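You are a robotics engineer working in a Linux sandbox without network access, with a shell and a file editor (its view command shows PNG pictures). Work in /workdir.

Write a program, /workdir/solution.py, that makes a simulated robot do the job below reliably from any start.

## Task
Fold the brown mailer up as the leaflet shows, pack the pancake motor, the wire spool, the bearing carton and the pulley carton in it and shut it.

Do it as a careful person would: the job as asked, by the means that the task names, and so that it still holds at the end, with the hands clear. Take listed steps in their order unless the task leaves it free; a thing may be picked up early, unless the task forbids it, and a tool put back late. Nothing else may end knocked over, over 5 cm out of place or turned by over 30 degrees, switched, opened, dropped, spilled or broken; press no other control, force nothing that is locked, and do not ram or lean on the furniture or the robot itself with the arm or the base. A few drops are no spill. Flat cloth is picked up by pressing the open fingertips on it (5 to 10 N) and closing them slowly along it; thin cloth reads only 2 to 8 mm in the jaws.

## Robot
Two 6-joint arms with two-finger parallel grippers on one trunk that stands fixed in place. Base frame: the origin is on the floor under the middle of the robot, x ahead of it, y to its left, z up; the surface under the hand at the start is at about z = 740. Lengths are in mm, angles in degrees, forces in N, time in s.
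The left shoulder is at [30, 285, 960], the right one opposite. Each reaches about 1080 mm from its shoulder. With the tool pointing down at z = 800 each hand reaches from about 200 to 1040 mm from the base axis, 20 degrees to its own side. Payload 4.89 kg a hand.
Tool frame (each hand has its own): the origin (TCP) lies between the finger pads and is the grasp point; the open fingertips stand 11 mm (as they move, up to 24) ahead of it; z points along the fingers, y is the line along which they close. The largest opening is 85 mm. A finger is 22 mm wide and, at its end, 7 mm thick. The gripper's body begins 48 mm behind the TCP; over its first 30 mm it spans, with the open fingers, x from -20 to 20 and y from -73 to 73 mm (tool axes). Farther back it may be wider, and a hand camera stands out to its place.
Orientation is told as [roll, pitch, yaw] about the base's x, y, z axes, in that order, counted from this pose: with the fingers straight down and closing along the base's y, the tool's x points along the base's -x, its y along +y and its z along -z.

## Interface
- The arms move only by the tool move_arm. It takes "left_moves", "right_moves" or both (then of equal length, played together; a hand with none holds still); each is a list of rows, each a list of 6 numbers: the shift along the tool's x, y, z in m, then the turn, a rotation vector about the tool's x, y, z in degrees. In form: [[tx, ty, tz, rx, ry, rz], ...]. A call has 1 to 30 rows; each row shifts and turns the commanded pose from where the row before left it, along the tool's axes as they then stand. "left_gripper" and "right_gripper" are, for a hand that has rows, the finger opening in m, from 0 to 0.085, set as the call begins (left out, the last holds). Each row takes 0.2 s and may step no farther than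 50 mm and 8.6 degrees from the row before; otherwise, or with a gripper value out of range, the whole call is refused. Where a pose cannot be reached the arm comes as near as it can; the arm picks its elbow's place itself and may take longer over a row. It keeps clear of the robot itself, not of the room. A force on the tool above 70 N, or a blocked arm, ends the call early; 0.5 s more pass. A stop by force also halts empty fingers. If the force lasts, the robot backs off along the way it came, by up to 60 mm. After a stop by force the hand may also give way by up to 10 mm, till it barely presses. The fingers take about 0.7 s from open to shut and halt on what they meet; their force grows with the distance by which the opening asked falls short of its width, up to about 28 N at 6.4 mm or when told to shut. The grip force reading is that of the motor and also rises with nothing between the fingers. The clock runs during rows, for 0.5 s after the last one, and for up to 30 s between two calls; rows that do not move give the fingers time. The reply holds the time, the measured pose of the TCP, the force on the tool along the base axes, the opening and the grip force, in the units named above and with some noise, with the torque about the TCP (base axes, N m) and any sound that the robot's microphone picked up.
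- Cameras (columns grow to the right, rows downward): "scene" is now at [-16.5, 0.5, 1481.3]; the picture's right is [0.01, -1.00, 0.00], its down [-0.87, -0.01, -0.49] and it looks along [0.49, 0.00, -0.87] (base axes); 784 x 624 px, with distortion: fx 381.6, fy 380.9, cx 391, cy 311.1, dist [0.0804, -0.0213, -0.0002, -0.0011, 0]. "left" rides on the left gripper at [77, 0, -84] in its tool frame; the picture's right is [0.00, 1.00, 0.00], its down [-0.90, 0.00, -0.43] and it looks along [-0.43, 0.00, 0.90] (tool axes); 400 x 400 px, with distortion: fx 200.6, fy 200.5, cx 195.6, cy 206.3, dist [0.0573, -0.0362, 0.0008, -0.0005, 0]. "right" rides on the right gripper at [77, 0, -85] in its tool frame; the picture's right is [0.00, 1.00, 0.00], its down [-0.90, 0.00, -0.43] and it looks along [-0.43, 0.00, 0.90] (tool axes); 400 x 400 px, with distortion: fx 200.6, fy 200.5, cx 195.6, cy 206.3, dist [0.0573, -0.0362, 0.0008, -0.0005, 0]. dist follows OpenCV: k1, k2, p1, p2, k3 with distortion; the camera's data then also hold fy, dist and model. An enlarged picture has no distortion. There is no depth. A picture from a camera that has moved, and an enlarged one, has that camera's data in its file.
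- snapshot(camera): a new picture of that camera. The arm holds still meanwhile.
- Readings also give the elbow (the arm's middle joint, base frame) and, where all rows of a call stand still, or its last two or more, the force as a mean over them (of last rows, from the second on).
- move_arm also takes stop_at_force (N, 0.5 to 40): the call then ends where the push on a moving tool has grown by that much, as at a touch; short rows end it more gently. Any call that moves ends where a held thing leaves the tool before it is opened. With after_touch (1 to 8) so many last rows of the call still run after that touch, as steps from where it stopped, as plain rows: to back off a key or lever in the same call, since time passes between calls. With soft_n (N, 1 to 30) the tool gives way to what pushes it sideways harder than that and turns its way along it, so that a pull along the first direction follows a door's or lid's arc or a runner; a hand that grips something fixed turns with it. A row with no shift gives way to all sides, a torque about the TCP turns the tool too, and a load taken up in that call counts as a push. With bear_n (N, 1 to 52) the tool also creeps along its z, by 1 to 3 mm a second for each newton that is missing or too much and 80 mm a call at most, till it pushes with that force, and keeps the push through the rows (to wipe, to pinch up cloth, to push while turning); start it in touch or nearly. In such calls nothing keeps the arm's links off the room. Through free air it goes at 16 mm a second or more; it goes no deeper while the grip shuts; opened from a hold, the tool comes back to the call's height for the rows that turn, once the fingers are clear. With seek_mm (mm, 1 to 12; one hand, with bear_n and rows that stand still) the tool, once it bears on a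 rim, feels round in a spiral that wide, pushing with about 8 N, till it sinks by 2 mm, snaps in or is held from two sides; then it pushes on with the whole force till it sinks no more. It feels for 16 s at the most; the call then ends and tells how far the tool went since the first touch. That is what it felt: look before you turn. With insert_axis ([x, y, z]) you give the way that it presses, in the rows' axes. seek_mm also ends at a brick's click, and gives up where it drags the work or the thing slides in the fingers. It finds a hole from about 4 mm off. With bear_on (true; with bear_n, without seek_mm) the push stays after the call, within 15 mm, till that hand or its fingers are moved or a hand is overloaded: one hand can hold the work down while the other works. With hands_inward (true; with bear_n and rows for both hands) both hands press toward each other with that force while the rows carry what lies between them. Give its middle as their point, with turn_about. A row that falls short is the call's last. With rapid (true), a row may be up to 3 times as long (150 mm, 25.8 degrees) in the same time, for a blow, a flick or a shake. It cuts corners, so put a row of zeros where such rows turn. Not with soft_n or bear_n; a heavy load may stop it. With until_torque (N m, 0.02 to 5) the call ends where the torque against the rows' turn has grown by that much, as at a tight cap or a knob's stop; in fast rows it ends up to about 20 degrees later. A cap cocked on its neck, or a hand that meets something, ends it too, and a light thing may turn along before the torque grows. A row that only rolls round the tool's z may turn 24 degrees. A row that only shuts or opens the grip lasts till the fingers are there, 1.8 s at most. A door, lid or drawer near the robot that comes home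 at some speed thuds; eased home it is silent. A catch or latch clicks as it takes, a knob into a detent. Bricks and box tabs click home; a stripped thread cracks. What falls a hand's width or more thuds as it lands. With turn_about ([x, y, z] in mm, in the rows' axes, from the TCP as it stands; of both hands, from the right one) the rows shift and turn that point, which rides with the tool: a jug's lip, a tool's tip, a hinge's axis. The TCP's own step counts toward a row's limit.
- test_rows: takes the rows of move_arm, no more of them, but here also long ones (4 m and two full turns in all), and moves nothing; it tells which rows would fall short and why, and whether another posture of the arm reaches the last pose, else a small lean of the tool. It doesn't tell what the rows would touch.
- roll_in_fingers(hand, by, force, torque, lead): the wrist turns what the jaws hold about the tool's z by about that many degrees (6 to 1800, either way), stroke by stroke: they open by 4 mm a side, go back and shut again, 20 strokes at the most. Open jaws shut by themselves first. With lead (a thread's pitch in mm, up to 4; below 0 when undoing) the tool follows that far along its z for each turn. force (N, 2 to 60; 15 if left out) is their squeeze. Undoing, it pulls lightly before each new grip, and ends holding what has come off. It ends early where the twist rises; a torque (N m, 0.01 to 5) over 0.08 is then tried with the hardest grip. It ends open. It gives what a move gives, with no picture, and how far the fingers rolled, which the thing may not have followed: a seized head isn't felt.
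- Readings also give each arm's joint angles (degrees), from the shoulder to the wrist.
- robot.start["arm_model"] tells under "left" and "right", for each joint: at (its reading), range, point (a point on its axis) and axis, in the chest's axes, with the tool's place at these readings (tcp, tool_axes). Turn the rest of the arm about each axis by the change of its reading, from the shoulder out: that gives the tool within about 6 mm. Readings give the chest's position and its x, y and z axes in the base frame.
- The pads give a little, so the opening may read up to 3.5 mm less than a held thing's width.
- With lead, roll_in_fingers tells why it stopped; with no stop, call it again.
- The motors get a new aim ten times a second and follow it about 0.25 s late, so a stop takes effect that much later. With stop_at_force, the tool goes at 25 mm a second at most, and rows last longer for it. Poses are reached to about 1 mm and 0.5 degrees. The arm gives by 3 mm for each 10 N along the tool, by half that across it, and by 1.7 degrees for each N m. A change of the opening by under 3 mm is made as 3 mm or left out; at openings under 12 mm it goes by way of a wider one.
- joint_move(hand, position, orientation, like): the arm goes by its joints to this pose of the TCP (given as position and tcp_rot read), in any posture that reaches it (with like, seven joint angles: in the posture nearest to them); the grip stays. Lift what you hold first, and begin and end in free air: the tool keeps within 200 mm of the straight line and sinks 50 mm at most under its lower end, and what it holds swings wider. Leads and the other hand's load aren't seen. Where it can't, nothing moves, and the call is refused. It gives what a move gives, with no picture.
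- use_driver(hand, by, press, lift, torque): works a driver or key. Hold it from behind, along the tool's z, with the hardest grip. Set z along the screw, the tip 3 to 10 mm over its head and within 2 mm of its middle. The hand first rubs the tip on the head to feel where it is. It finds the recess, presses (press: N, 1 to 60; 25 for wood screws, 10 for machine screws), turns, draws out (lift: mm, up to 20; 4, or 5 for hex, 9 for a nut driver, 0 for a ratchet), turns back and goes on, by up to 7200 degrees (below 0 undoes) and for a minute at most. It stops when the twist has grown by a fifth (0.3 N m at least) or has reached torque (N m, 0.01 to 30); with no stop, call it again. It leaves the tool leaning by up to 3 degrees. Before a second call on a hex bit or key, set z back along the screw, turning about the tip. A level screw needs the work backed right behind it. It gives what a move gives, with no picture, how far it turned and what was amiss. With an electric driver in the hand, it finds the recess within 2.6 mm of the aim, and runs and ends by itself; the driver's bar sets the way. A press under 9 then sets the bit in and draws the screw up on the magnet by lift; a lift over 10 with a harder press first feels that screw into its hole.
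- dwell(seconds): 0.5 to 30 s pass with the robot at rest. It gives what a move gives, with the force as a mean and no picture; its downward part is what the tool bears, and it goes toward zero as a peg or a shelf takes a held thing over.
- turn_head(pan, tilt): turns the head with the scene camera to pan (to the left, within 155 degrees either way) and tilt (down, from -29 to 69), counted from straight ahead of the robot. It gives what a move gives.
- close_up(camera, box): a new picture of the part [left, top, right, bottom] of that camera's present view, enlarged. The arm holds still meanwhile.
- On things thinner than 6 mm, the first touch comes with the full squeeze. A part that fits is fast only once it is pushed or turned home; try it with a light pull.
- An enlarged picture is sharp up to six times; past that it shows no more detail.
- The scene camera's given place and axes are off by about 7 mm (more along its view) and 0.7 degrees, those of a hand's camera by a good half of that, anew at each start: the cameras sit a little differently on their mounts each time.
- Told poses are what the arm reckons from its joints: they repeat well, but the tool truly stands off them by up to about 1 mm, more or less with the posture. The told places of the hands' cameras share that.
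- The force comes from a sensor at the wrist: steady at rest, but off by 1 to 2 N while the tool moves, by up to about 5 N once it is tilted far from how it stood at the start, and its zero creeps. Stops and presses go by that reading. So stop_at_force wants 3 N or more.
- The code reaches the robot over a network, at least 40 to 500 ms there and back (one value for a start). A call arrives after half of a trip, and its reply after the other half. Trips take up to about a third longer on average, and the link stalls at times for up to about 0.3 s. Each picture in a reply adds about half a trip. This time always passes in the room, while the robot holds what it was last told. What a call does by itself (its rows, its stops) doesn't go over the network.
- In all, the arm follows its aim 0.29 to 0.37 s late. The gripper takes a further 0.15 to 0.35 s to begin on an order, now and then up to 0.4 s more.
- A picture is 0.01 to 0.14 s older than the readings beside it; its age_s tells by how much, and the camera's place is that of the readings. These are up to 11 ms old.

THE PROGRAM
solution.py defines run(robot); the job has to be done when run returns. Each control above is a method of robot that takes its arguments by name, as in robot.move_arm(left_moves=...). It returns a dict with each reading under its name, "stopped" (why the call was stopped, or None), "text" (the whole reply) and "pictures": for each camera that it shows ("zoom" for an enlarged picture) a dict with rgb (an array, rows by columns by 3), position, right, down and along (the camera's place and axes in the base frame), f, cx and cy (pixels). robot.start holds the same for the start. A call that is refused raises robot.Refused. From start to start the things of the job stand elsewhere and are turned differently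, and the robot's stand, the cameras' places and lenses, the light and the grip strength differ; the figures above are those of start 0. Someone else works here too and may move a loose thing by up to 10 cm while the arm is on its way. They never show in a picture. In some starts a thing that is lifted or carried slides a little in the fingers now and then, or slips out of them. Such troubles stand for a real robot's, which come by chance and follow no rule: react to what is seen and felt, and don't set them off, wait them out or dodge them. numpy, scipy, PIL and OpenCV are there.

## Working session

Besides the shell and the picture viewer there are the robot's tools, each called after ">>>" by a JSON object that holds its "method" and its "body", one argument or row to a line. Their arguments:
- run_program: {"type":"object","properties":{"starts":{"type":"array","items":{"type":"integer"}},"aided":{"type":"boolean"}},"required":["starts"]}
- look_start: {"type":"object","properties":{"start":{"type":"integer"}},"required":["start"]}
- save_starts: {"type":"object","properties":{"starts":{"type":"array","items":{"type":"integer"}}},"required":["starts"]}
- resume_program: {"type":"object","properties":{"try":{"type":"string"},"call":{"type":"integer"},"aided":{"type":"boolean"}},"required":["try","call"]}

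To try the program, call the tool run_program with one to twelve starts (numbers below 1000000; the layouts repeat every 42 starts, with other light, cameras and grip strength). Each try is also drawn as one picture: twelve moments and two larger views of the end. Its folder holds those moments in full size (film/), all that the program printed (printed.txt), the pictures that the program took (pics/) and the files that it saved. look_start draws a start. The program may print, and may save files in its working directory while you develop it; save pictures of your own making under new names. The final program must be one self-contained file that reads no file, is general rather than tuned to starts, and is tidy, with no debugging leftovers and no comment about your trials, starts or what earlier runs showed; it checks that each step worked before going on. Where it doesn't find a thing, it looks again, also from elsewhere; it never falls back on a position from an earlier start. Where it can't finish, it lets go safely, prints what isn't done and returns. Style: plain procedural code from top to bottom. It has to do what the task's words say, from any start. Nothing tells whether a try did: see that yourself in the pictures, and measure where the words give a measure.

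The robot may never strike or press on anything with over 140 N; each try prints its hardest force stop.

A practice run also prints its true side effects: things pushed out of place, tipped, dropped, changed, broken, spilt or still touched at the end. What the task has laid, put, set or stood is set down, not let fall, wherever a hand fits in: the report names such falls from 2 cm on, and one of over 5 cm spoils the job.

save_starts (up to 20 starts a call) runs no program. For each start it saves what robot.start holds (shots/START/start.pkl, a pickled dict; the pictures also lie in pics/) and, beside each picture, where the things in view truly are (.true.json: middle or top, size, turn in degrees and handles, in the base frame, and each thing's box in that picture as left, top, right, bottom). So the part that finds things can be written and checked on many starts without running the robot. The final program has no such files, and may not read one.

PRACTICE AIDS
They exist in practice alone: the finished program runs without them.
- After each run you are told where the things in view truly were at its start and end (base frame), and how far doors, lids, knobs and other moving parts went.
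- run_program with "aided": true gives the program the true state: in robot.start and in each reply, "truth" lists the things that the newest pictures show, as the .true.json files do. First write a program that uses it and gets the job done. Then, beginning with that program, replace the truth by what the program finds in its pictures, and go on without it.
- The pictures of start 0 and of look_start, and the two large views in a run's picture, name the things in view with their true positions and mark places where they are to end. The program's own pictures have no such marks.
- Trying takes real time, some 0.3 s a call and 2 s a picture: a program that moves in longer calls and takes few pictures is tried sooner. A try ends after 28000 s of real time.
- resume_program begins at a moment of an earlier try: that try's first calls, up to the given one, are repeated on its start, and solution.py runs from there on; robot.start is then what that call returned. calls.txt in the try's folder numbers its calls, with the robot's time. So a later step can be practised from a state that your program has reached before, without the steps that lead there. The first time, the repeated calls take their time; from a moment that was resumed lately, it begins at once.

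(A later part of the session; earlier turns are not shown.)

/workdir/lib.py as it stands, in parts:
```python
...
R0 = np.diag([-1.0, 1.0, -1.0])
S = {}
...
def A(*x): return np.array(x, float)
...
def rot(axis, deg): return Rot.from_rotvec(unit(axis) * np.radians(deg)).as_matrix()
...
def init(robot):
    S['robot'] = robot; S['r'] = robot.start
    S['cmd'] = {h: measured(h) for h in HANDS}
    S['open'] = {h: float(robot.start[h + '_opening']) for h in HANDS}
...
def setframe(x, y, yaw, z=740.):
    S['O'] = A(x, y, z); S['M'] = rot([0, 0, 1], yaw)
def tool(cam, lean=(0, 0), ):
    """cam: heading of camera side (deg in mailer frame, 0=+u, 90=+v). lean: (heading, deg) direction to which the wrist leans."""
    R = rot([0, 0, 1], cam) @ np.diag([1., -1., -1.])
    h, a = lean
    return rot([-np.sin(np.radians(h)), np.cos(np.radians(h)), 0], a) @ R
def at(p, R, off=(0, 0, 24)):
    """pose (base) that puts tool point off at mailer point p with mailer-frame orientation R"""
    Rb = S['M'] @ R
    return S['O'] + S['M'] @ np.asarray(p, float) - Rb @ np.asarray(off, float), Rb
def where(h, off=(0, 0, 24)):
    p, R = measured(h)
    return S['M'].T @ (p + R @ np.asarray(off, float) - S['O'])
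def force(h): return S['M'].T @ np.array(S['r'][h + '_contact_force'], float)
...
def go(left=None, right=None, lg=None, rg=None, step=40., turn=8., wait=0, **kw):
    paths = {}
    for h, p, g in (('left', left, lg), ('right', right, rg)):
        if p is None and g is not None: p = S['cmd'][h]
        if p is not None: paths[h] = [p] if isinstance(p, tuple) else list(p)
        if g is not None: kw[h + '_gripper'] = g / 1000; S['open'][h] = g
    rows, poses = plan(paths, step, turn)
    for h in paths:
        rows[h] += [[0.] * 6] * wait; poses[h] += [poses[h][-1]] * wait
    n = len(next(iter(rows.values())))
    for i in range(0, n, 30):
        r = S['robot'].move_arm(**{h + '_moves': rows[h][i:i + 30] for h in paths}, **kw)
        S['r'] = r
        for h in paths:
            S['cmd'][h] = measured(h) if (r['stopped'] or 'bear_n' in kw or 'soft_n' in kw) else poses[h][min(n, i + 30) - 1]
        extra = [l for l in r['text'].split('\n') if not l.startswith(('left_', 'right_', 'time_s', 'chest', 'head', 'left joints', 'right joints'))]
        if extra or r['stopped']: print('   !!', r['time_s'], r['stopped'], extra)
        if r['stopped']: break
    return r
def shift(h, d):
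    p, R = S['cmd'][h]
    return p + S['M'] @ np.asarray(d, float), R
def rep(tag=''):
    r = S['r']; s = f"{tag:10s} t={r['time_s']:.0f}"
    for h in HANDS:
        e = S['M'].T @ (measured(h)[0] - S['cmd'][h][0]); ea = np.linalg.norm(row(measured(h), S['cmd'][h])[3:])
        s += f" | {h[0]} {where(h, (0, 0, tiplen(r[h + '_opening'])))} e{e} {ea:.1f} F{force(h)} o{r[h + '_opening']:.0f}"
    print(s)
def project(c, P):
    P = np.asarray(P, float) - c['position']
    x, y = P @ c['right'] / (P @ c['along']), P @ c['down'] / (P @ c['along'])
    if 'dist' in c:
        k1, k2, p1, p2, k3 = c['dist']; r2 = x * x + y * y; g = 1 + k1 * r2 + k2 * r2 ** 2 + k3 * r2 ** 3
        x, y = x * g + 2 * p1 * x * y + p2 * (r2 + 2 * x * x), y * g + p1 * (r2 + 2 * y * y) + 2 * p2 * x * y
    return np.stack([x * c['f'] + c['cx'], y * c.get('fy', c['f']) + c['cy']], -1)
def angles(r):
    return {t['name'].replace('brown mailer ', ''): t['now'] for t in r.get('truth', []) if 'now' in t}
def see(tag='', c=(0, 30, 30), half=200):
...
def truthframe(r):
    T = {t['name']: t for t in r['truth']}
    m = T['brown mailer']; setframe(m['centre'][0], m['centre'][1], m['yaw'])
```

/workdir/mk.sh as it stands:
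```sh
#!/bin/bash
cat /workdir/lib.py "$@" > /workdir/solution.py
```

```bash
cd /workdir; cut -c1-220 runs/003_start0/printed.txt | head -24; ls runs/003_start0/pics
cat > sheet.py <<'E'
import sys,glob,os
from PIL import Image,ImageDraw
# usage: sheet.py run [first last] -> tmp/s.png
run=sys.argv[1]
d=sorted(glob.glob(f'/workdir/runs/{int(run):03d}_*'))[0] if run.isdigit() else run
fs=[f for f in sorted(glob.glob(d+'/pics/*.png')) if not os.path.basename(f).startswith('000')]
if len(sys.argv)>2: fs=eval('fs['+sys.argv[2]+']') if ':' in sys.argv[2] else [fs[int(i)] for i in sys.argv[2].split(',')]
cols=int(sys.argv[3]) if len(sys.argv)>3 else 3
w=1260//cols if len(fs)>1 else 784;h=int(w*.8)
cols=min(cols,len(fs))
W=Image.new('RGB',(w*cols,h*((len(fs)+cols-1)//cols)))
for i,f in enumerate(fs):
    im=Image.open(f).convert('RGB');k=min(w/im.width,h/im.height);im=im.resize((int(im.width*k),int(im.height*k)),Image.LANCZOS).point(lambda v:min(255,int(255*(v/255)**.75)))
    ImageDraw.Draw(im).text((3,3),os.path.basename(f),fill=(255,255,0));W.paste(im,((i%cols)*w,(i//cols)*h))
W.save('/workdir/tmp/s.png');print(len(fs))
E
python3 sheet.py 3 0,1,6,7 2
```

```text
above      t=4 | l [-59.7  -0.2 150.4] e[ 0.3 -0.1  0.4] 0.2 F[0.1 0.5 0.4] o0 | r [  40.2 -140.4  149.8] e[ 0.3 -0.4 -0.2] 0.2 F[0.1 0.5 0.7] o0
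near       t=6 | l [-59.9  -0.8  20.3] e[ 0.1 -0.8  0.3] 0.1 F[-1.   0.4  0.9] o0 | r [  40.6 -139.6   15.6] e[0.6 0.4 0.6] 0.1 F[0.6 1.4 0.7] o0
   !! 8.3 stopped in row 10 (right hand): the force on the tool changed by as much as was asked; the commanded pose now lies on the row's line, as far along as the tool got ["stopped in row 10 (right hand): the force on 
touchR     t=8 | l [-59.9  -0.9  20.3] e[ 0.1 -1.   0.3] 0.1 F[-0.8  0.2  0.5] o0 | r [  40.4 -139.7    0.3] e[0. 0. 0.] 0.0 F[ 0.2 -0.   0.8] o0
zero       t=9 | l [-59.9  -0.9  20.3] e[ 0.1 -1.   0.3] 0.1 F[-0.7  0.3  0.8] o0 | r [  40.4 -139.7    0.3] e[0. 0. 0.] 0.0 F[ 0.2 -0.1  0.6] o0
   !! 11.9 stopped in row 10 (left hand): the force on the tool changed by as much as was asked; the commanded pose now lies on the row's line, as far along as the tool got ["stopped in row 10 (left hand): the force on t
touchL     t=12 | l [-60.   -0.4   6.4] e[0. 0. 0.] 0.0 F[-0.2  0.1  0.8] o0 | r [  40.4 -139.7    0.3] e[0. 0. 0.] 0.0 F[0.2 0.1 0.3] o0
pressL     t=13 | l [-59.9  -0.4   6. ] e[0.  0.  3.6] 0.1 F[-0.2 -1.8 12.9] o0 | r [  40.3 -139.8    0.3] e[-0.  -0.1  0. ] 0.0 F[ 0.3 -0.   0.3] o0
pressL     t=14 | l [-59.9  -0.4   6. ] e[0.  0.  3.6] 0.1 F[-0.2 -1.8 12.8] o0 | r [  40.3 -139.8    0.3] e[-0.  -0.1  0. ] 0.0 F[ 0.5 -0.1  0.2] o0
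pre        t=15 | l [-59.9  -0.4   6. ] e[0.  0.  3.6] 0.1 F[-0.2 -1.7 12.5] o0 | r [  40.3 -132.6    1.3] e[ 0.3 -0.6 -0.2] 0.1 F[-0.3  0.1  0.5] o0
in         t=16 | l [-59.9  -0.4   6. ] e[0.  0.  3.6] 0.1 F[-0.1 -1.9 13. ] o0 | r [  39.5 -131.1    1.8] e[-0.4 -0.1  0.3] 0.1 F[ 0.1 -0.3  0.2] o0
in         t=17 | l [-59.9  -0.4   6. ] e[0.  0.  3.6] 0.1 F[-0.4 -1.7 12.6] o0 | r [  39.5 -130.1    1.7] e[-0.5 -0.2  0.2] 0.1 F[-0.3 -0.7  0.1] o0
in         t=18 | l [-59.9  -0.4   6. ] e[0.  0.  3.6] 0.1 F[-0.4 -1.9 12.8] o0 | r [  40.  -129.2    1.6] e[ 0.  -0.2  0.1] 0.1 F[-0.6 -0.4  0.1] o0
in         t=19 | l [-59.9  -0.4   6. ] e[0.  0.  3.6] 0.1 F[ 0.1 -1.7 12.7] o0 | r [  40.1 -128.2    1.7] e[ 0.1 -0.2  0.2] 0.1 F[-0.2  0.3  0.3] o0
in         t=20 | l [-59.9  -0.4   6. ] e[0.  0.  3.6] 0.1 F[-0.2 -1.9 12.7] o0 | r [  40.2 -127.4    1.5] e[ 0.2 -0.4 -0. ] 0.1 F[-0.3 -0.7  0.2] o0
in         t=22 | l [-59.9  -0.4   6. ] e[0.  0.  3.6] 0.1 F[-0.4 -1.7 12.8] o0 | r [  40.  -126.1    1.9] e[ 0.  -0.1  0.4] 0.1 F[-0.4 -0.5 -0.2] o0
in         t=22 | l [-59.9  -0.4   6. ] e[0.  0.  3.6] 0.1 F[-0.1 -1.6 12.7] o0 | r [  40.  -125.1    2. ] e[ 0.  -0.1  0.5] 0.1 F[-0.2 -0.1 -0.1] o0
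in         t=24 | l [-60.   -0.3   6. ] e[-0.1  0.1  3.6] 0.1 F[-0.3 -1.5 12.8] o0 | r [  40.1 -124.8    2.1] e[ 0.2 -0.8  0.6] 0.1 F[-0.2 -2.7  0.1] o0
in         t=24 | l [-60.2   0.2   6. ] e[-0.2  0.5  3.6] 0.1 F[0.7 1.5 7.1] o0 | r [  40.1 -123.5    1.5] e[ 0.1 -0.5 -0. ] 0.1 F[ 0.2 -2.3  0.3] o0
SEE contact [([361.0, 153.0, 741.0], -82.0, 0)] {'front wall': 0.1, 'left outer wall': 0.0, 'right front ear': 0.0, 'left wall top': -0.0, 'left front ear': 0.0, 'left back ear': 0.0, 'back wall': 0.0, 'left inner wall':
5          t=26 | l [-60.2   0.2   6. ] e[-0.2  0.5  3.6] 0.2 F[ 0.7  0.9 13.2] o0 | r [  40.  -123.3    6.4] e[-0.   0.  -0.2] 0.1 F[ 0.3  0.3 -0.1] o0
10         t=28 | l [-60.2   0.2   6. ] e[-0.2  0.5  3.6] 0.2 F[ 0.7  0.8 13.6] o0 | r [  40.4 -122.3   11.5] e[ 0.4  0.3 -0.1] 0.1 F[-0.2  0.1 -0.4] o0
SEE 10 [([361.0, 153.0, 741.0], -82.0, 0)] {'left outer wall': 0.0, 'front wall': 1.3, 'left wall top': -0.0, 'right front ear': 0.0, 'left front ear': 0.0, 'left back ear': 0.0, 'back wall': 0.0, 'left inner wall': -0.0
15         t=29 | l [-60.2   0.2   6. ] e[-0.2  0.5  3.6] 0.2 F[ 0.7  0.8 13.5] o0 | r [  40.  -121.    16.4] e[-0.1  0.5 -0.1] 0.1 F[-0.6 -0.2  0.3] o0
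000_left.json
000_left.png
000_right.json
000_right.png
000_scene.json
000_scene.png
022_zoom.json
022_zoom.png
026_zoom.json
026_zoom.png
031_zoom.json
031_zoom.png
034_zoom.json
034_zoom.png
037_zoom.json
037_zoom.png
040_zoom.json
040_zoom.png
041_right.json
041_right.png
042_left.json
042_left.png
4
```

View /workdir/tmp/s.png

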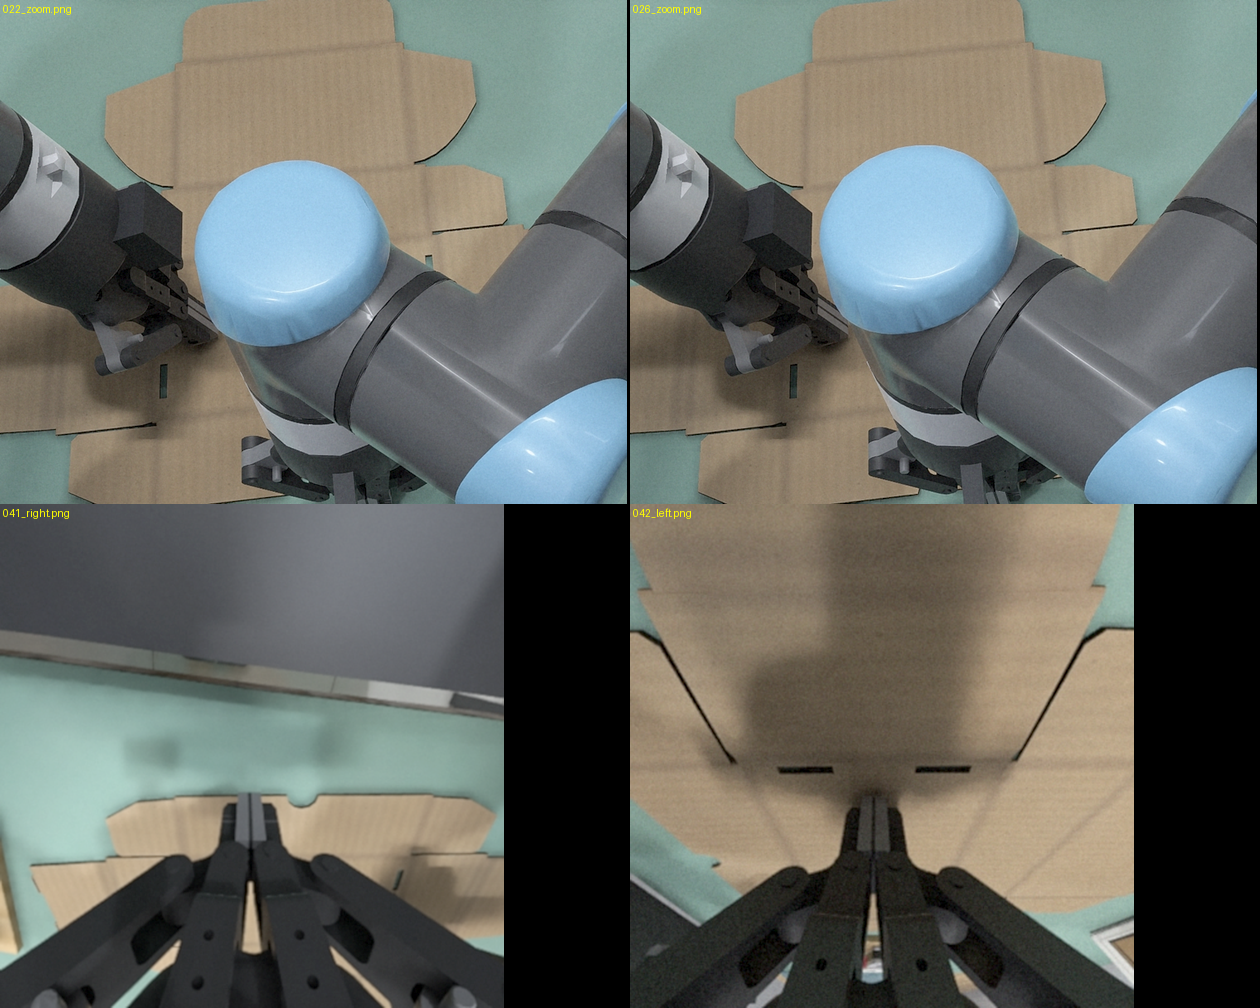

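```bash
cd /workdir; python3 - <<'E'
s=open('lib.py').read()
s=s.replace("""        if extra or r['stopped']: print('   !!', r['time_s'], r['stopped'], extra)""","""        if extra or r['stopped']: print('   !!', r['time_s'], [e[:110] for e in extra])""")
s=s.replace("""    return {t['name'].replace('brown mailer ', ''): t['now'] for t in r.get('truth', []) if 'now' in t}""","""    d = {''.join(w[0] for w in t['name'].replace('brown mailer ', '').split()).upper(): t['now'] for t in r.get('truth', []) if 'now' in t}
    return ' '.join(f'{k}={v:.0f}' for k, v in sorted(d.items()))""")
s+='''
def snap(h, tag=''):
    r = S['robot'].snapshot(camera=h)
    m = [t for t in r.get('truth', []) if t['name'] == 'brown mailer']
    print('SNAP', h, tag, [(t['centre'], t['yaw'], t['tilt']) for t in m], angles(r))
    return r
'''
open('lib.py','w').write(s)
E
cat > e2.py <<'E'
import time
def run(robot):
    t0=time.time()
    init(robot); truthframe(robot.start); setframe(360,152,-82.8)
    RL = tool(90,(90,20)); RR = tool(-90)
    go(left=[at((0,25,150),RL,(-11,0,11))], right=[at((25,-140,150),RR)], lg=85, rg=0)
    go(left=[at((0,25,10),RL,(11,0,11))], right=[at((25,-132,5),RR)]); rep('near')
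    go(left=[at((0,25,-3),RL,(11,0,11))], right=[at((25,-132,1.2),RR)],step=3); rep('press')
    go(right=shift('right',(0,15,0)), step=2, stop_at_force=5); rep('touchR')
    go(right=shift('right',(0,1.2,0))); rep('preload')
    p0=S['M'].T@(S['cmd']['right'][0]-S['O'])-A(0,0,24)
    for a in (3,6,10,15,20,30,40,50):
        d=A(0,58*(1-np.cos(np.radians(a))),58*np.sin(np.radians(a)))
        go(right=at(p0+d,RR),step=2); rep(str(a))
        if a in (10,30,50): snap('right',a)
    go(right=shift('right',(0,-30,0))); rep('off'); snap('right','off')
    robot.dwell(seconds=10); snap('right','10s')
    print(time.time()-t0)
E
./mk.sh e2.py
```

```text
(no output)
```

>>> {"method": "run_program", "body": {
  "starts": [0],
  "aided": true
}}

```text
start 0: the program ran to its end; ended at 37 s after 20 calls; force stops 0; side effects: mailer is still touched; picture: runs/004_start0/film.png
truly, at the start (base frame, mm): brown mailer middle [360.0, 152.0, 741.0], turned -83.0 degrees; pancake motor middle [409.0, -132.0, 764.0], turned -97.0 degrees; brown mailer inside top [364.0, 153.0, 743.0], turned -83.0 degrees; wire spool middle [400.0, -207.0, 758.0], turned -97.0 degrees; bearing carton middle [326.0, -122.0, 758.0], turned -97.0 degrees; pulley carton middle [317.0, -197.0, 759.0], turned -97.0 degrees; mailer leaflet middle [758.0, 172.0, 873.0], turned -88.0 degrees; brown mailer tuck flap middle [607.0, 184.0, 741.0], turned to -0.0 degrees (shut 90.0, open 0.0); brown mailer lid middle [528.0, 174.0, 741.0], turned to -0.0 degrees (shut 90.0, open 0.0); brown mailer right lid wing middle [542.0, 71.0, 741.0], turned to 0.0 degrees (shut 90.0, open 0.0); brown mailer left lid wing middle [516.0, 276.0, 741.0], turned to 0.0 degrees (shut 90.0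, open 0.0); brown mailer back wall middle [445.0, 163.0, 741.0], turned to -0.0 degrees (shut 90.0, open 0.0); brown mailer right back ear middle [458.0, 49.0, 741.0], turned to 0.0 degrees (shut 90.0, open 0.0); brown mailer left back ear middle [429.0, 277.0, 741.0], turned to 0.0 degrees (shut 90.0, open 0.0); brown mailer right outer wall middle [375.0, 31.0, 741.0], turned to -0.0 degrees (shut 90.0, open 0.0); brown mailer left outer wall middle [344.0, 274.0, 741.0], turned to -0.0 degrees (shut 90.0, open 0.0)
truly, at the end (base frame, mm): brown mailer middle [361.0, 152.0, 741.0], turned -82.0 degrees; pancake motor middle [409.0, -132.0, 764.0], turned -97.0 degrees; brown mailer inside top [365.0, 153.0, 743.0], turned -82.0 degrees; wire spool middle [400.0, -207.0, 758.0], turned -97.0 degrees; bearing carton middle [326.0, -122.0, 758.0], turned -97.0 degrees; pulley carton middle [317.0, -197.0, 759.0], turned -97.0 degrees; brown mailer back wall middle [446.0, 163.0, 741.0], turned to 0.0 degrees (shut 90.0, open 0.0); brown mailer front wall middle [277.0, 141.0, 742.0], turned to 0.6 degrees (shut 90.0, open 0.0); brown mailer right outer wall middle [377.0, 31.0, 742.0], turned to 0.1 degrees (shut 90.0, open 0.0); brown mailer right front ear middle [293.0, 27.0, 742.0], turned to 0.0 degrees (shut 90.0, open 0.0); brown mailer left outer wall middle [345.0, 274.0, 741.0], turned to 0.0 degrees (shut 90.0, open 0.0); brown mailer right back ear middle [460.0, 49.0, 742.0], turned to 0.0 degrees (shut 90.0, open 0.0); brown mailer left back ear middle [429.0, 277.0, 742.0], turned to 0.0 degrees (shut 90.0, open 0.0); brown mailer lid middle [529.0, 175.0, 741.0], turned to -0.0 degrees (shut 90.0, open 0.0); brown mailer left front ear middle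 [263.0, 255.0, 742.0], turned to 0.0 degrees (shut 90.0, open 0.0); brown mailer right wall top middle [382.0, -1.0, 742.0], turned to -0.0 degrees (shut 90.0, open 0.0)
truly, parts that move: brown mailer tuck flap turns from 90 (shut) to 0 (open) degrees: -0 at the start, -0 to -0 on the way, -0 at the end; brown mailer lid turns from 90 (shut) to 0 (open) degrees: -0 at the start, -0 to -0 on the way, -0 at the end; brown mailer right lid wing turns from 90 (shut) to 0 (open) degrees: 0 at the start, 0 to 0 on the way, 0 at the end; brown mailer left lid wing turns from 90 (shut) to 0 (open) degrees: 0 at the start, 0 to 0 on the way, 0 at the end; brown mailer back wall turns from 90 (shut) to 0 (open) degrees: -0 at the start, -0 to -0 on the way, 0 at the end; brown mailer right back ear turns from 90 (shut) to 0 (open) degrees: 0 at the start, 0 to 0 on the way, 0 at the end; brown mailer left back ear turns from 90 (shut) to 0 (open) degrees: 0 at the start, 0 to 0 on the way, 0 at the end; brown mailer right outer wall turns from 90 (shut) to 0 (open) degrees: -0 at the start, -0 to 0.1 on the way, 0.1 at the end
132.1    6.2] e[ 0.2 -0.1  1.2] 0.2 F[-0.2  0.8 -0.3] o0
press      t=9 | l [ 0.9 15.4  6.4] e[0.9 0.6 5.3] 0.0 F[-2.  -5.3 18.7] o86 | r [  24.7 -132.2    2.1] e[-0.3 -0.2  0.9] 0.3 F[ 0.9  0.2 -0.2] o0
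   !! 10.7 ['stopped in row 7 (right hand): the force on the tool changed by as much as was asked; the commanded pose now l']
touchR     t=11 | l [ 1.1 15.9  6.6] e[1.1 1.2 5.8] 0.2 F[0.4 0.  1. ] o85 | r [  24.9 -124.5    2.3] e[0. 0. 0.] 0.0 F[ 0.3 -0.1 -0.3] o0
preload    t=12 | l [ 1.  15.7  6.5] e[1.  1.  5.7] 0.2 F[0.4 0.3 1.8] o85 | r [  25.  -123.6    2.4] e[ 0.1 -0.3  0.1] 0.1 F[ 0.6 -0.3 -0.9] o0
3          t=13 | l [ 1.  15.6  6.5] e[1.  0.9 5.7] 0.2 F[0.4 0.  1.6] o85 | r [  25.3 -123.2    5.2] e[ 0.5  0.1 -0.1] 0.1 F[-0.1  0.4  0. ] o0
6          t=14 | l [ 1.  15.6  6.5] e[1.  0.9 5.7] 0.2 F[ 0.3 -0.1  2. ] o85 | r [  25.2 -123.5    7.9] e[ 0.3 -0.6 -0.5] 0.1 F[-0.1 -0.4 -0.2] o0
10         t=16 | l [ 1.  15.6  6.5] e[1.  0.9 5.7] 0.2 F[ 0.3 -0.2  2. ] o85 | r [  25.1 -122.9   11.6] e[ 0.2 -0.5 -0.8] 0.1 F[-0.1  0.4 -0.2] o0
SNAP right 10 [([361.0, 152.0, 741.0], -82.0, 0)] BW=0 FW=1 L=-0 LBE=0 LFE=0 LOW=0 RBE=0 RFE=0 ROW=0 RWT=-0
15         t=17 | l [ 1.  15.6  6.5] e[1.  0.9 5.7] 0.2 F[ 0.3 -0.3  2. ] o85 | r [  24.9 -121.1   16.9] e[ 0.   0.2 -0.4] 0.1 F[ 0.6  0.1 -0.6] o0
20         t=19 | l [ 1.  15.6  6.5] e[1.  0.9 5.7] 0.2 F[ 0.2 -0.2  2. ] o85 | r [  25.  -119.7   21.5] e[ 0.1  0.1 -0.6] 0.1 F[-0.1  0.1 -0.6] o0
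30         t=21 | l [ 1.  15.6  6.5] e[1.  0.9 5.7] 0.2 F[0.3 0.1 1.9] o85 | r [  25.  -115.8   30.4] e[ 0.2 -0.2 -0.9] 0.1 F[ 0.2 -0.1 -0.1] o0
SNAP right 30 [([361.0, 152.0, 741.0], -82.0, 0)] BW=0 FW=1 L=-0 LBE=0 LFE=0 LOW=0 RBE=0 RFE=0 ROW=0 RWT=-0
40         t=23 | l [ 1.  15.6  6.5] e[1.  0.9 5.7] 0.2 F[ 0.1 -0.2  2. ] o85 | r [  25.1 -109.5   38.7] e[ 0.3  0.2 -0.9] 0.1 F[-0.3  0.4 -0.2] o0
50         t=25 | l [ 1.  15.6  6.5] e[1.  0.9 5.7] 0.2 F[ 0.1 -0.3  1.9] o85 | r [  24.7 -102.2   46.3] e[-0.1  0.4 -0.4] 0.1 F[-0.2  0.4  0.4] o0
SNAP right 50 [([361.0, 152.0, 741.0], -82.0, 0)] BW=0 FW=1 L=-0 LBE=0 LFE=0 LOW=0 RBE=0 RFE=0 ROW=0 RWT=-0
off        t=26 | l [ 1.  15.5  6.5] e[1.  0.8 5.7] 0.1 F[ 0.1 -0.8  2.3] o85 | r [  24.9 -131.8   46.2] e[ 0.1  0.7 -0.5] 0.2 F[ 1.1  0.5 -0.2] o0
SNAP right off [([361.0, 152.0, 741.0], -82.0, 0)] BW=0 FW=1 L=-0 LBE=0 LFE=0 LOW=0 RBE=0 RFE=0 ROW=0 RWT=-0
SNAP right 10s [([361.0, 152.0, 741.0], -82.0, 0)] BW=0 FW=1 L=-0 LBE=0 LFE=0 LOW=0 RBE=0 RFE=0 ROW=0 RWT=-0
55.75434994697571
```

```bash
cd /workdir; cut -c1-200 runs/004_start0/printed.txt | head -12
```

```text
near       t=7 | l [ 0.7 14.6 13.6] e[ 0.7 -0.1 -0.2] 0.2 F[ 0.3 -0.3  0.1] o85 | r [  25.2 -132.1    6.2] e[ 0.2 -0.1  1.2] 0.2 F[-0.2  0.8 -0.3] o0
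press      t=9 | l [ 0.9 15.4  6.4] e[0.9 0.6 5.3] 0.0 F[-2.  -5.3 18.7] o86 | r [  24.7 -132.2    2.1] e[-0.3 -0.2  0.9] 0.3 F[ 0.9  0.2 -0.2] o0
   !! 10.7 ['stopped in row 7 (right hand): the force on the tool changed by as much as was asked; the commanded pose now l']
touchR     t=11 | l [ 1.1 15.9  6.6] e[1.1 1.2 5.8] 0.2 F[0.4 0.  1. ] o85 | r [  24.9 -124.5    2.3] e[0. 0. 0.] 0.0 F[ 0.3 -0.1 -0.3] o0
preload    t=12 | l [ 1.  15.7  6.5] e[1.  1.  5.7] 0.2 F[0.4 0.3 1.8] o85 | r [  25.  -123.6    2.4] e[ 0.1 -0.3  0.1] 0.1 F[ 0.6 -0.3 -0.9] o0
3          t=13 | l [ 1.  15.6  6.5] e[1.  0.9 5.7] 0.2 F[0.4 0.  1.6] o85 | r [  25.3 -123.2    5.2] e[ 0.5  0.1 -0.1] 0.1 F[-0.1  0.4  0. ] o0
6          t=14 | l [ 1.  15.6  6.5] e[1.  0.9 5.7] 0.2 F[ 0.3 -0.1  2. ] o85 | r [  25.2 -123.5    7.9] e[ 0.3 -0.6 -0.5] 0.1 F[-0.1 -0.4 -0.2] o0
10         t=16 | l [ 1.  15.6  6.5] e[1.  0.9 5.7] 0.2 F[ 0.3 -0.2  2. ] o85 | r [  25.1 -122.9   11.6] e[ 0.2 -0.5 -0.8] 0.1 F[-0.1  0.4 -0.2] o0
SNAP right 10 [([361.0, 152.0, 741.0], -82.0, 0)] BW=0 FW=1 L=-0 LBE=0 LFE=0 LOW=0 RBE=0 RFE=0 ROW=0 RWT=-0
15         t=17 | l [ 1.  15.6  6.5] e[1.  0.9 5.7] 0.2 F[ 0.3 -0.3  2. ] o85 | r [  24.9 -121.1   16.9] e[ 0.   0.2 -0.4] 0.1 F[ 0.6  0.1 -0.6] o0
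20         t=19 | l [ 1.  15.6  6.5] e[1.  0.9 5.7] 0.2 F[ 0.2 -0.2  2. ] o85 | r [  25.  -119.7   21.5] e[ 0.1  0.1 -0.6] 0.1 F[-0.1  0.1 -0.6] o0
30         t=21 | l [ 1.  15.6  6.5] e[1.  0.9 5.7] 0.2 F[0.3 0.1 1.9] o85 | r [  25.  -115.8   30.4] e[ 0.2 -0.2 -0.9] 0.1 F[ 0.2 -0.1 -0.1] o0
```

```bash
cd /workdir; cat > e2.py <<'E'
import time
def run(robot):
    t0=time.time()
    init(robot); truthframe(robot.start); setframe(360,152,-82.8)
    RL = tool(90,(90,20)); RR = tool(-90)
    go(left=[at((0,25,150),RL,(-11,0,11))], right=[at((25,-140,150),RR)], lg=85, rg=0)
    go(left=[at((0,25,10),RL,(11,0,11))], right=[at((25,-132,5),RR)])
    go(left=[at((0,25,-4),RL,(11,0,11))], right=[at((25,-128,0.5),RR)],step=3); rep('press')
    go(right=at((25,-124,0.5),RR), step=1); rep('touchR')
    go(right=shift('right',(0,1.2,0))); rep('preload')
    p0=S['M'].T@(S['cmd']['right'][0]-S['O'])-A(0,0,24)
    for a in (3,6,10,20,30,50):
        d=A(0,58*(1-np.cos(np.radians(a))),58*np.sin(np.radians(a)))
        go(right=at(p0+d,RR),step=2); rep(str(a))
        if a in (10,50): snap('right',a)
    go(right=shift('right',(0,-30,0))); rep('off'); snap('right','off')
    robot.dwell(seconds=5); snap('right','5s')
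E
./mk.sh e2.py
```

```text
(no output)
```

>>> {"method": "run_program", "body": {
  "starts": [0],
  "aided": true
}}

```text
start 0: the program ran to its end; ended at 29 s after 17 calls; force stops 0; side effects: mailer is still touched; picture: runs/005_start0/film.png
truly, at the start (base frame, mm): brown mailer middle [360.0, 152.0, 741.0], turned -83.0 degrees; pancake motor middle [409.0, -132.0, 764.0], turned -97.0 degrees; brown mailer inside top [364.0, 153.0, 743.0], turned -83.0 degrees; wire spool middle [400.0, -207.0, 758.0], turned -97.0 degrees; bearing carton middle [326.0, -122.0, 758.0], turned -97.0 degrees; pulley carton middle [317.0, -197.0, 759.0], turned -97.0 degrees; mailer leaflet middle [758.0, 172.0, 873.0], turned -88.0 degrees; brown mailer tuck flap middle [607.0, 184.0, 741.0], turned to -0.0 degrees (shut 90.0, open 0.0); brown mailer lid middle [528.0, 174.0, 741.0], turned to -0.0 degrees (shut 90.0, open 0.0); brown mailer right lid wing middle [542.0, 71.0, 741.0], turned to 0.0 degrees (shut 90.0, open 0.0); brown mailer left lid wing middle [516.0, 276.0, 741.0], turned to 0.0 degrees (shut 90.0, open 0.0); brown mailer back wall middle [445.0, 163.0, 741.0], turned to -0.0 degrees (shut 90.0, open 0.0); brown mailer right back ear middle [458.0, 49.0, 741.0], turned to 0.0 degrees (shut 90.0, open 0.0); brown mailer left back ear middle [429.0, 277.0, 741.0], turned to 0.0 degrees (shut 90.0, open 0.0); brown mailer right outer wall middle [375.0, 31.0, 741.0], turned to -0.0 degrees (shut 90.0, open 0.0); brown mailer left outer wall middle [344.0, 274.0, 741.0], turned to -0.0 degrees (shut 90.0, open 0.0)
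truly, at the end (base frame, mm): brown mailer middle [360.0, 152.0, 741.0], turned -83.0 degrees; pancake motor middle [409.0, -132.0, 764.0], turned -97.0 degrees; brown mailer inside top [364.0, 153.0, 743.0], turned -83.0 degrees; wire spool middle [400.0, -207.0, 758.0], turned -97.0 degrees; bearing carton middle [326.0, -122.0, 758.0], turned -97.0 degrees; pulley carton middle [317.0, -197.0, 759.0], turned -97.0 degrees; brown mailer back wall middle [445.0, 163.0, 741.0], turned to 0.0 degrees (shut 90.0, open 0.0); brown mailer front wall middle [276.0, 141.0, 742.0], turned to 0.4 degrees (shut 90.0, open 0.0); brown mailer right front ear middle [291.0, 27.0, 742.0], turned to 0.0 degrees (shut 90.0, open 0.0); brown mailer right outer wall middle [376.0, 31.0, 741.0], turned to 0.0 degrees (shut 90.0, open 0.0); brown mailer left outer wall middle [344.0, 274.0, 741.0], turned to 0.0 degrees (shut 90.0, open 0.0); brown mailer right back ear middle [458.0, 49.0, 742.0], turned to 0.0 degrees (shut 90.0, open 0.0); brown mailer left back ear middle [429.0, 277.0, 742.0], turned to 0.0 degrees (shut 90.0, open 0.0); brown mailer lid middle [528.0, 174.0, 741.0], turned to -0.0 degrees (shut 90.0, open 0.0); brown mailer right wall top middle [380.0, -1.0, 742.0], turned to -0.0 degrees (shut 90.0, open 0.0); brown mailer left front ear middle [262.0, 255.0, 742.0], turned to 0.0 degrees (shut 90.0, open 0.0)
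truly, parts that move: brown mailer tuck flap turns from 90 (shut) to 0 (open) degrees: -0 at the start, -0 to -0 on the way, -0 at the end; brown mailer lid turns from 90 (shut) to 0 (open) degrees: -0 at the start, -0 to -0 on the way, -0 at the end; brown mailer right lid wing turns from 90 (shut) to 0 (open) degrees: 0 at the start, 0 to 0 on the way, 0 at the end; brown mailer left lid wing turns from 90 (shut) to 0 (open) degrees: 0 at the start, 0 to 0 on the way, 0 at the end; brown mailer back wall turns from 90 (shut) to 0 (open) degrees: -0 at the start, -0 to -0 on the way, 0 at the end; brown mailer right back ear turns from 90 (shut) to 0 (open) degrees: 0 at the start, 0 to 0 on the way, 0 at the end; brown mailer left back ear turns from 90 (shut) to 0 (open) degrees: 0 at the start, 0 to 0 on the way, 0 at the end; brown mailer right outer wall turns from 90 (shut) to 0 (open) degrees: -0 at the start, -0 to -0 on the way, 0 at the end
press      t=9 | l [ 0.9 16.   6.2] e[0.9 1.2 6.2] 0.3 F[-2.2 -3.6 21.5] o86 | r [  24.5 -128.1    1.6] e[-0.6 -0.1  1.1] 0.2 F[0.8 0.7 0.4] o0
touchR     t=10 | l [ 1.  16.   6.2] e[1.  1.2 6.2] 0.3 F[-1.9 -3.2 20.9] o86 | r [  25.1 -125.1    1.8] e[ 0.  -1.   1.3] 0.2 F[-0.3 -2.6 -1. ] o0
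preload    t=11 | l [ 1.  16.1  6.2] e[1.  1.3 6.2] 0.3 F[-1.9 -2.8 20.7] o86 | r [  25.2 -125.1    1.8] e[ 0.1 -2.1  1.3] 0.4 F[-0.9 -4.9 -0.7] o0
3          t=12 | l [ 1.  16.2  6.2] e[1.  1.4 6.2] 0.4 F[-1.5 -2.4 20.6] o86 | r [  25.3 -124.7    3.6] e[ 0.3 -1.8  0.1] 0.4 F[-1.  -5.1 -1.1] o0
6          t=14 | l [ 1.  16.3  6.2] e[1.  1.5 6.2] 0.4 F[-1.8 -2.3 18.7] o86 | r [  25.1 -124.4    6.7] e[ 0.  -1.7  0.1] 0.5 F[ 0.7 -5.2 -1.2] o0
10         t=15 | l [ 1.  16.4  6.2] e[1.  1.6 6.2] 0.4 F[-2.  -2.5 18.9] o86 | r [  25.4 -122.3   11.5] e[ 0.4 -0.3  0.9] 0.2 F[-0.5 -0.1 -0.6] o0
SNAP right 10 [([360.0, 152.0, 741.0], -83.0, 0)] BW=0 FW=0 L=-0 LBE=0 LFE=0 LOW=0 RBE=0 RFE=0 ROW=0 RWT=-0
20         t=17 | l [ 1.1 16.4  6.2] e[1.1 1.6 6.2] 0.4 F[-1.4 -2.4 18.6] o86 | r [  25.3 -119.7   20.9] e[ 0.3 -0.3  0.6] 0.2 F[ 0.5  0.1 -0.4] o0
30         t=19 | l [ 1.1 16.4  6.2] e[1.1 1.6 6.2] 0.4 F[-1.9 -2.1 18.9] o86 | r [  25.3 -115.6   30. ] e[ 0.2 -0.5  0.5] 0.2 F[-0.2  0.1  0.2] o0
50         t=22 | l [ 1.1 16.5  6.2] e[1.1 1.7 6.2] 0.4 F[-1.7 -2.4 18.7] o86 | r [  25.5 -102.5   44.9] e[ 0.5 -0.4 -0. ] 0.2 F[-0.3 -0.1  0.2] o0
SNAP right 50 [([360.0, 152.0, 741.0], -83.0, 0)] BW=0 FW=0 L=-0 LBE=0 LFE=0 LOW=0 RBE=0 RFE=0 ROW=0 RWT=-0
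off        t=24 | l [ 1.1 16.5  6.2] e[1.1 1.7 6.2] 0.4 F[-1.6 -2.5 19. ] o86 | r [  25.3 -131.9   45. ] e[0.2 0.2 0.1] 0.2 F[ 0.   0.1 -0.1] o0
SNAP right off [([360.0, 152.0, 741.0], -83.0, 0)] BW=0 FW=0 L=-0 LBE=0 LFE=0 LOW=0 RBE=0 RFE=0 ROW=0 RWT=-0
SNAP right 5s [([360.0, 152.0, 741.0], -83.0, 0)] BW=0 FW=0 L=-0 LBE=0 LFE=0 LOW=0 RBE=0 RFE=0 ROW=0 RWT=-0
```

```bash
cd /workdir; cat > e3.py <<'E'
def trial(tag,R,off,g,pre,step,low=-1.0):
    go(right=at((25,-125,25),R,off),rg=g)
    go(right=[at((25,-118,5),R,off),at((25,-116,low),R,off)],step=4)
    go(right=at((25,-114.3+pre,low+0.5),R,off), step=1); print(tag,'F',force('right'),where('right',off))
    p0=A(25,-114.3+pre,low+.5)
    for aa in ((3,6),(9,12)):
        go(right=[at(p0+A(0,58*(1-np.cos(np.radians(a))),58*np.sin(np.radians(a))),R,off) for a in aa],step=step); print('   F',force('right'),where('right',off))
    r=robot_.close_up(camera='right',box=[100,120,300,320]); print('   ',angles(r))
    go(right=shift('right',(0,-12,0)))
def run(robot):
    global robot_; robot_=robot
    init(robot); truthframe(robot.start); setframe(360,152,-82.8)
    RL = tool(90,(90,20)); RR = tool(-90)
    go(left=[at((0,25,150),RL,(-11,0,11))], right=[at((25,-140,150),RR)], lg=85, rg=0)
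    go(left=[at((0,25,10),RL,(11,0,11))], right=[at((25,-132,25),RR)])
    go(left=[at((0,25,-6),RL,(11,0,11))],step=3); rep('press')
    trial('x side 2',tool(-90),(-11,0,24),0,2,4)
    trial('x side 3.5',tool(-90),(-11,0,24),0,3.5,4)
    trial('x side lean in',tool(-90,(90,3)),(-11,0,24),0,3,4)
    trial('y outer',tool(0),(0,-7,24),0,3,4)
    trial('y outer 40 lean',tool(0,(-90,15)),(0,-27,22.7),40,3,4,1.0)
    go(left=[at((0,25,150),RL,(11,0,11))],right=shift('right',(0,0,60)))
    go(left=at((-150,60,250),tool(180)),right=at((60,60,350),tool(-90,(-90,0))@np.eye(3)))
    go(right=(A(330,0,1150),rot([1,0,0],90)@R0@rot([0,0,1],0)),rg=0)
    q=project(robot.start['pictures']['scene'],A(330,-20,1150)); robot.close_up(camera='scene',box=[int(q[0]-90),int(q[1]-70),int(q[0]+90),int(q[1]+70)])
    go(rg=85,wait=3); robot.close_up(camera='scene',box=[int(q[0]-90),int(q[1]-70),int(q[0]+90),int(q[1]+70)])
    rep()
E
./mk.sh e3.py
```

```text
(no output)
```

>>> {"method": "run_program", "body": {
  "starts": [0],
  "aided": true
}}

```text
start 0: the program ran to its end; ended at 67 s after 44 calls; force stops 0; side effects: none; picture: runs/006_start0/film.png
truly, at the start (base frame, mm): brown mailer middle [360.0, 152.0, 741.0], turned -83.0 degrees; pancake motor middle [409.0, -132.0, 764.0], turned -97.0 degrees; brown mailer inside top [364.0, 153.0, 743.0], turned -83.0 degrees; wire spool middle [400.0, -207.0, 758.0], turned -97.0 degrees; bearing carton middle [326.0, -122.0, 758.0], turned -97.0 degrees; pulley carton middle [317.0, -197.0, 759.0], turned -97.0 degrees; mailer leaflet middle [758.0, 172.0, 873.0], turned -88.0 degrees; brown mailer tuck flap middle [607.0, 184.0, 741.0], turned to -0.0 degrees (shut 90.0, open 0.0); brown mailer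 lid middle [528.0, 174.0, 741.0], turned to -0.0 degrees (shut 90.0, open 0.0); brown mailer right lid wing middle [542.0, 71.0, 741.0], turned to 0.0 degrees (shut 90.0, open 0.0); brown mailer left lid wing middle [516.0, 276.0, 741.0], turned to 0.0 degrees (shut 90.0, open 0.0); brown mailer back wall middle [445.0, 163.0, 741.0], turned to -0.0 degrees (shut 90.0, open 0.0); brown mailer right back ear middle [458.0, 49.0, 741.0], turned to 0.0 degrees (shut 90.0, open 0.0); brown mailer left back ear middle [429.0, 277.0, 741.0], turned to 0.0 degrees (shut 90.0, open 0.0); brown mailer right outer wall middle [375.0, 31.0, 741.0], turned to -0.0 degrees (shut 90.0, open 0.0); brown mailer left outer wall middle [344.0, 274.0, 741.0], turned to -0.0 degrees (shut 90.0, open 0.0)
truly, at the end (base frame, mm): brown mailer middle [361.0, 152.0, 742.0], turned -82.0 degrees; pancake motor middle [409.0, -132.0, 764.0], turned -97.0 degrees; brown mailer inside top [365.0, 153.0, 743.0], turned -82.0 degrees; wire spool middle [400.0, -207.0, 758.0], turned -97.0 degrees; bearing carton middle [326.0, -122.0, 758.0], turned -97.0 degrees; pulley carton middle [317.0, -197.0, 759.0], turned -97.0 degrees; brown mailer left back ear middle [430.0, 277.0, 742.0], turned to 0.0 degrees (shut 90.0, open 0.0); brown mailer left wall top middle [341.0, 306.0, 742.0], turned to -0.0 degrees (shut 90.0, open 0.0); brown mailer left outer wall middle [345.0, 274.0, 742.0], turned to 0.0 degrees (shut 90.0, open 0.0); brown mailer left inner wall middle [337.0, 337.0, 742.0], turned to -0.0 degrees (shut 90.0, open 0.0); brown mailer left lid wing middle [517.0, 277.0, 742.0], turned to -0.0 degrees (shut 90.0, open 0.0); brown mailer left front ear middle [263.0, 255.0, 742.0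], turned to 0.0 degrees (shut 90.0, open 0.0); brown mailer back wall middle [446.0, 163.0, 742.0], turned to 0.0 degrees (shut 90.0, open 0.0); brown mailer lid middle [529.0, 174.0, 742.0], turned to -0.0 degrees (shut 90.0, open 0.0); brown mailer front wall middle [277.0, 141.0, 742.0], turned to 1.2 degrees (shut 90.0, open 0.0); brown mailer tuck flap middle [609.0, 185.0, 742.0], turned to 0.0 degrees (shut 90.0, open 0.0)
truly, parts that move: brown mailer tuck flap turns from 90 (shut) to 0 (open) degrees: -0 at the start, -0 to -0 on the way, 0 at the end; brown mailer lid turns from 90 (shut) to 0 (open) degrees: -0 at the start, -0 to -0 on the way, -0 at the end; brown mailer right lid wing turns from 90 (shut) to 0 (open) degrees: 0 at the start, 0 to 0 on the way, 0 at the end; brown mailer left lid wing turns from 90 (shut) to 0 (open) degrees: 0 at the start, 0 to 0 on the way, -0 at the end; brown mailer back wall turns from 90 (shut) to 0 (open) degrees: -0 at the start, -0 to -0 on the way, 0 at the end; brown mailer right back ear turns from 90 (shut) to 0 (open) degrees: 0 at the start, 0 to 0 on the way, 0 at the end; brown mailer left back ear turns from 90 (shut) to 0 (open) degrees: 0 at the start, 0 to 0 on the way, 0 at the end; brown mailer right outer wall turns from 90 (shut) to 0 (open) degrees: -0 at the start, -0 to -0 on the way, 0 at the end
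press      t=9 | l [ 0.9 15.   6.2] e[0.8 0.2 8.1] 0.2 F[-2.6 -6.3 25.5] o86 | r [  25.2 -132.2   26.1] e[ 0.1 -0.2  1.1] 0.2 F[ 0.3  0.9 -0.1] o0
x side 2 F [-0.6 -3.5  0.1] [  24.9 -113.9    0.5]
   F [-1.2 -4.1 -1.6] [  25.5 -113.5    5.6]
   F [ 0.  -0.6 -0.4] [  24.9 -111.5   12.7]
    BW=0 FW=0 L=-0 LBE=0 LFE=0 LOW=0 RBE=0 RFE=0 ROW=0 RWT=-0
x side 3.5 F [-0.6 -6.4  0.4] [  25.  -113.2    0.7]
   F [ 1.8 -6.9 -1.6] [  25.3 -112.7    5.5]
   F [-0.9  0.1  0.7] [  24.8 -109.7   12.7]
    BW=0 FW=-0 L=-0 LBE=0 LFE=0 LOW=0 RBE=0 RFE=0 ROW=0 RWT=-0
x side lean in F [-1.1 -3.7  1.1] [  25.  -112.8    0.6]
   F [-1.3 -3.5 -1.6] [  25.  -112.7    5. ]
   F [-0.5 -0.1  0.1] [  24.9 -109.9   12.7]
    BW=0 FW=0 L=-0 LBE=0 LFE=0 LOW=0 RBE=0 RFE=0 ROW=0 RWT=-0
y outer F [ 0.3 -0.4  0.2] [  25.4 -111.6    0.7]
   F [-0.5 -0.2 -0.4] [  25.5 -110.8    6.7]
   F [-0.9  0.4 -1. ] [  24.7 -109.9   12.8]
    BW=0 FW=1 L=-0 LBE=0 LFE=0 LOW=0 RBE=0 RFE=0 ROW=0 RWT=-0
y outer 40 lean F [ 1.7 12.1 23.5] [  23.1 -108.8   11.6]
   F [-0.7 11.3 11.6] [  23.7 -107.5   13.9]
   F [-0.4 10.1  0.8] [  24.6 -106.9   16.2]
    BW=0 FW=1 L=-0 LBE=0 LFE=0 LOW=0 RBE=0 RFE=0 ROW=0 RWT=-0
           t=67 | l [-149.9   59.7  262.1] e[-0.  -0.3 -1. ] 0.4 F[ 0.1 -0.2 -0.5] o85 | r [136.8 -47.3 411.8] e[0.6 0.2 1.8] 0.2 F[ 4.2  2.3 -1.3] o85
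```

```bash
cd /workdir; python3 sheet.py 6 : 4
```

```text
7
```

View /workdir/tmp/s.png

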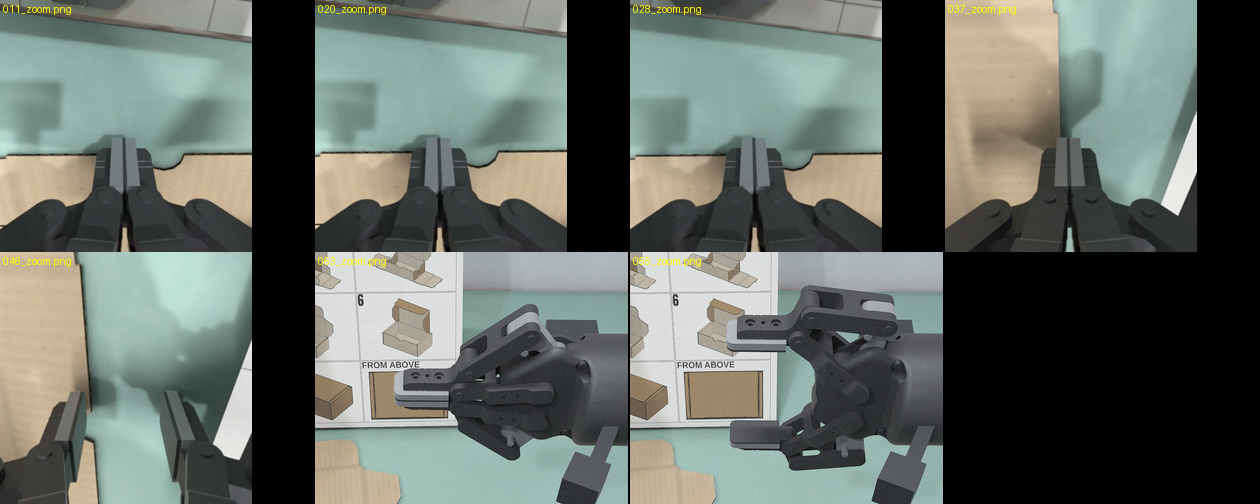

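```bash
cd /workdir; python3 sheet.py 6 5,6 2
```

```text
2
```

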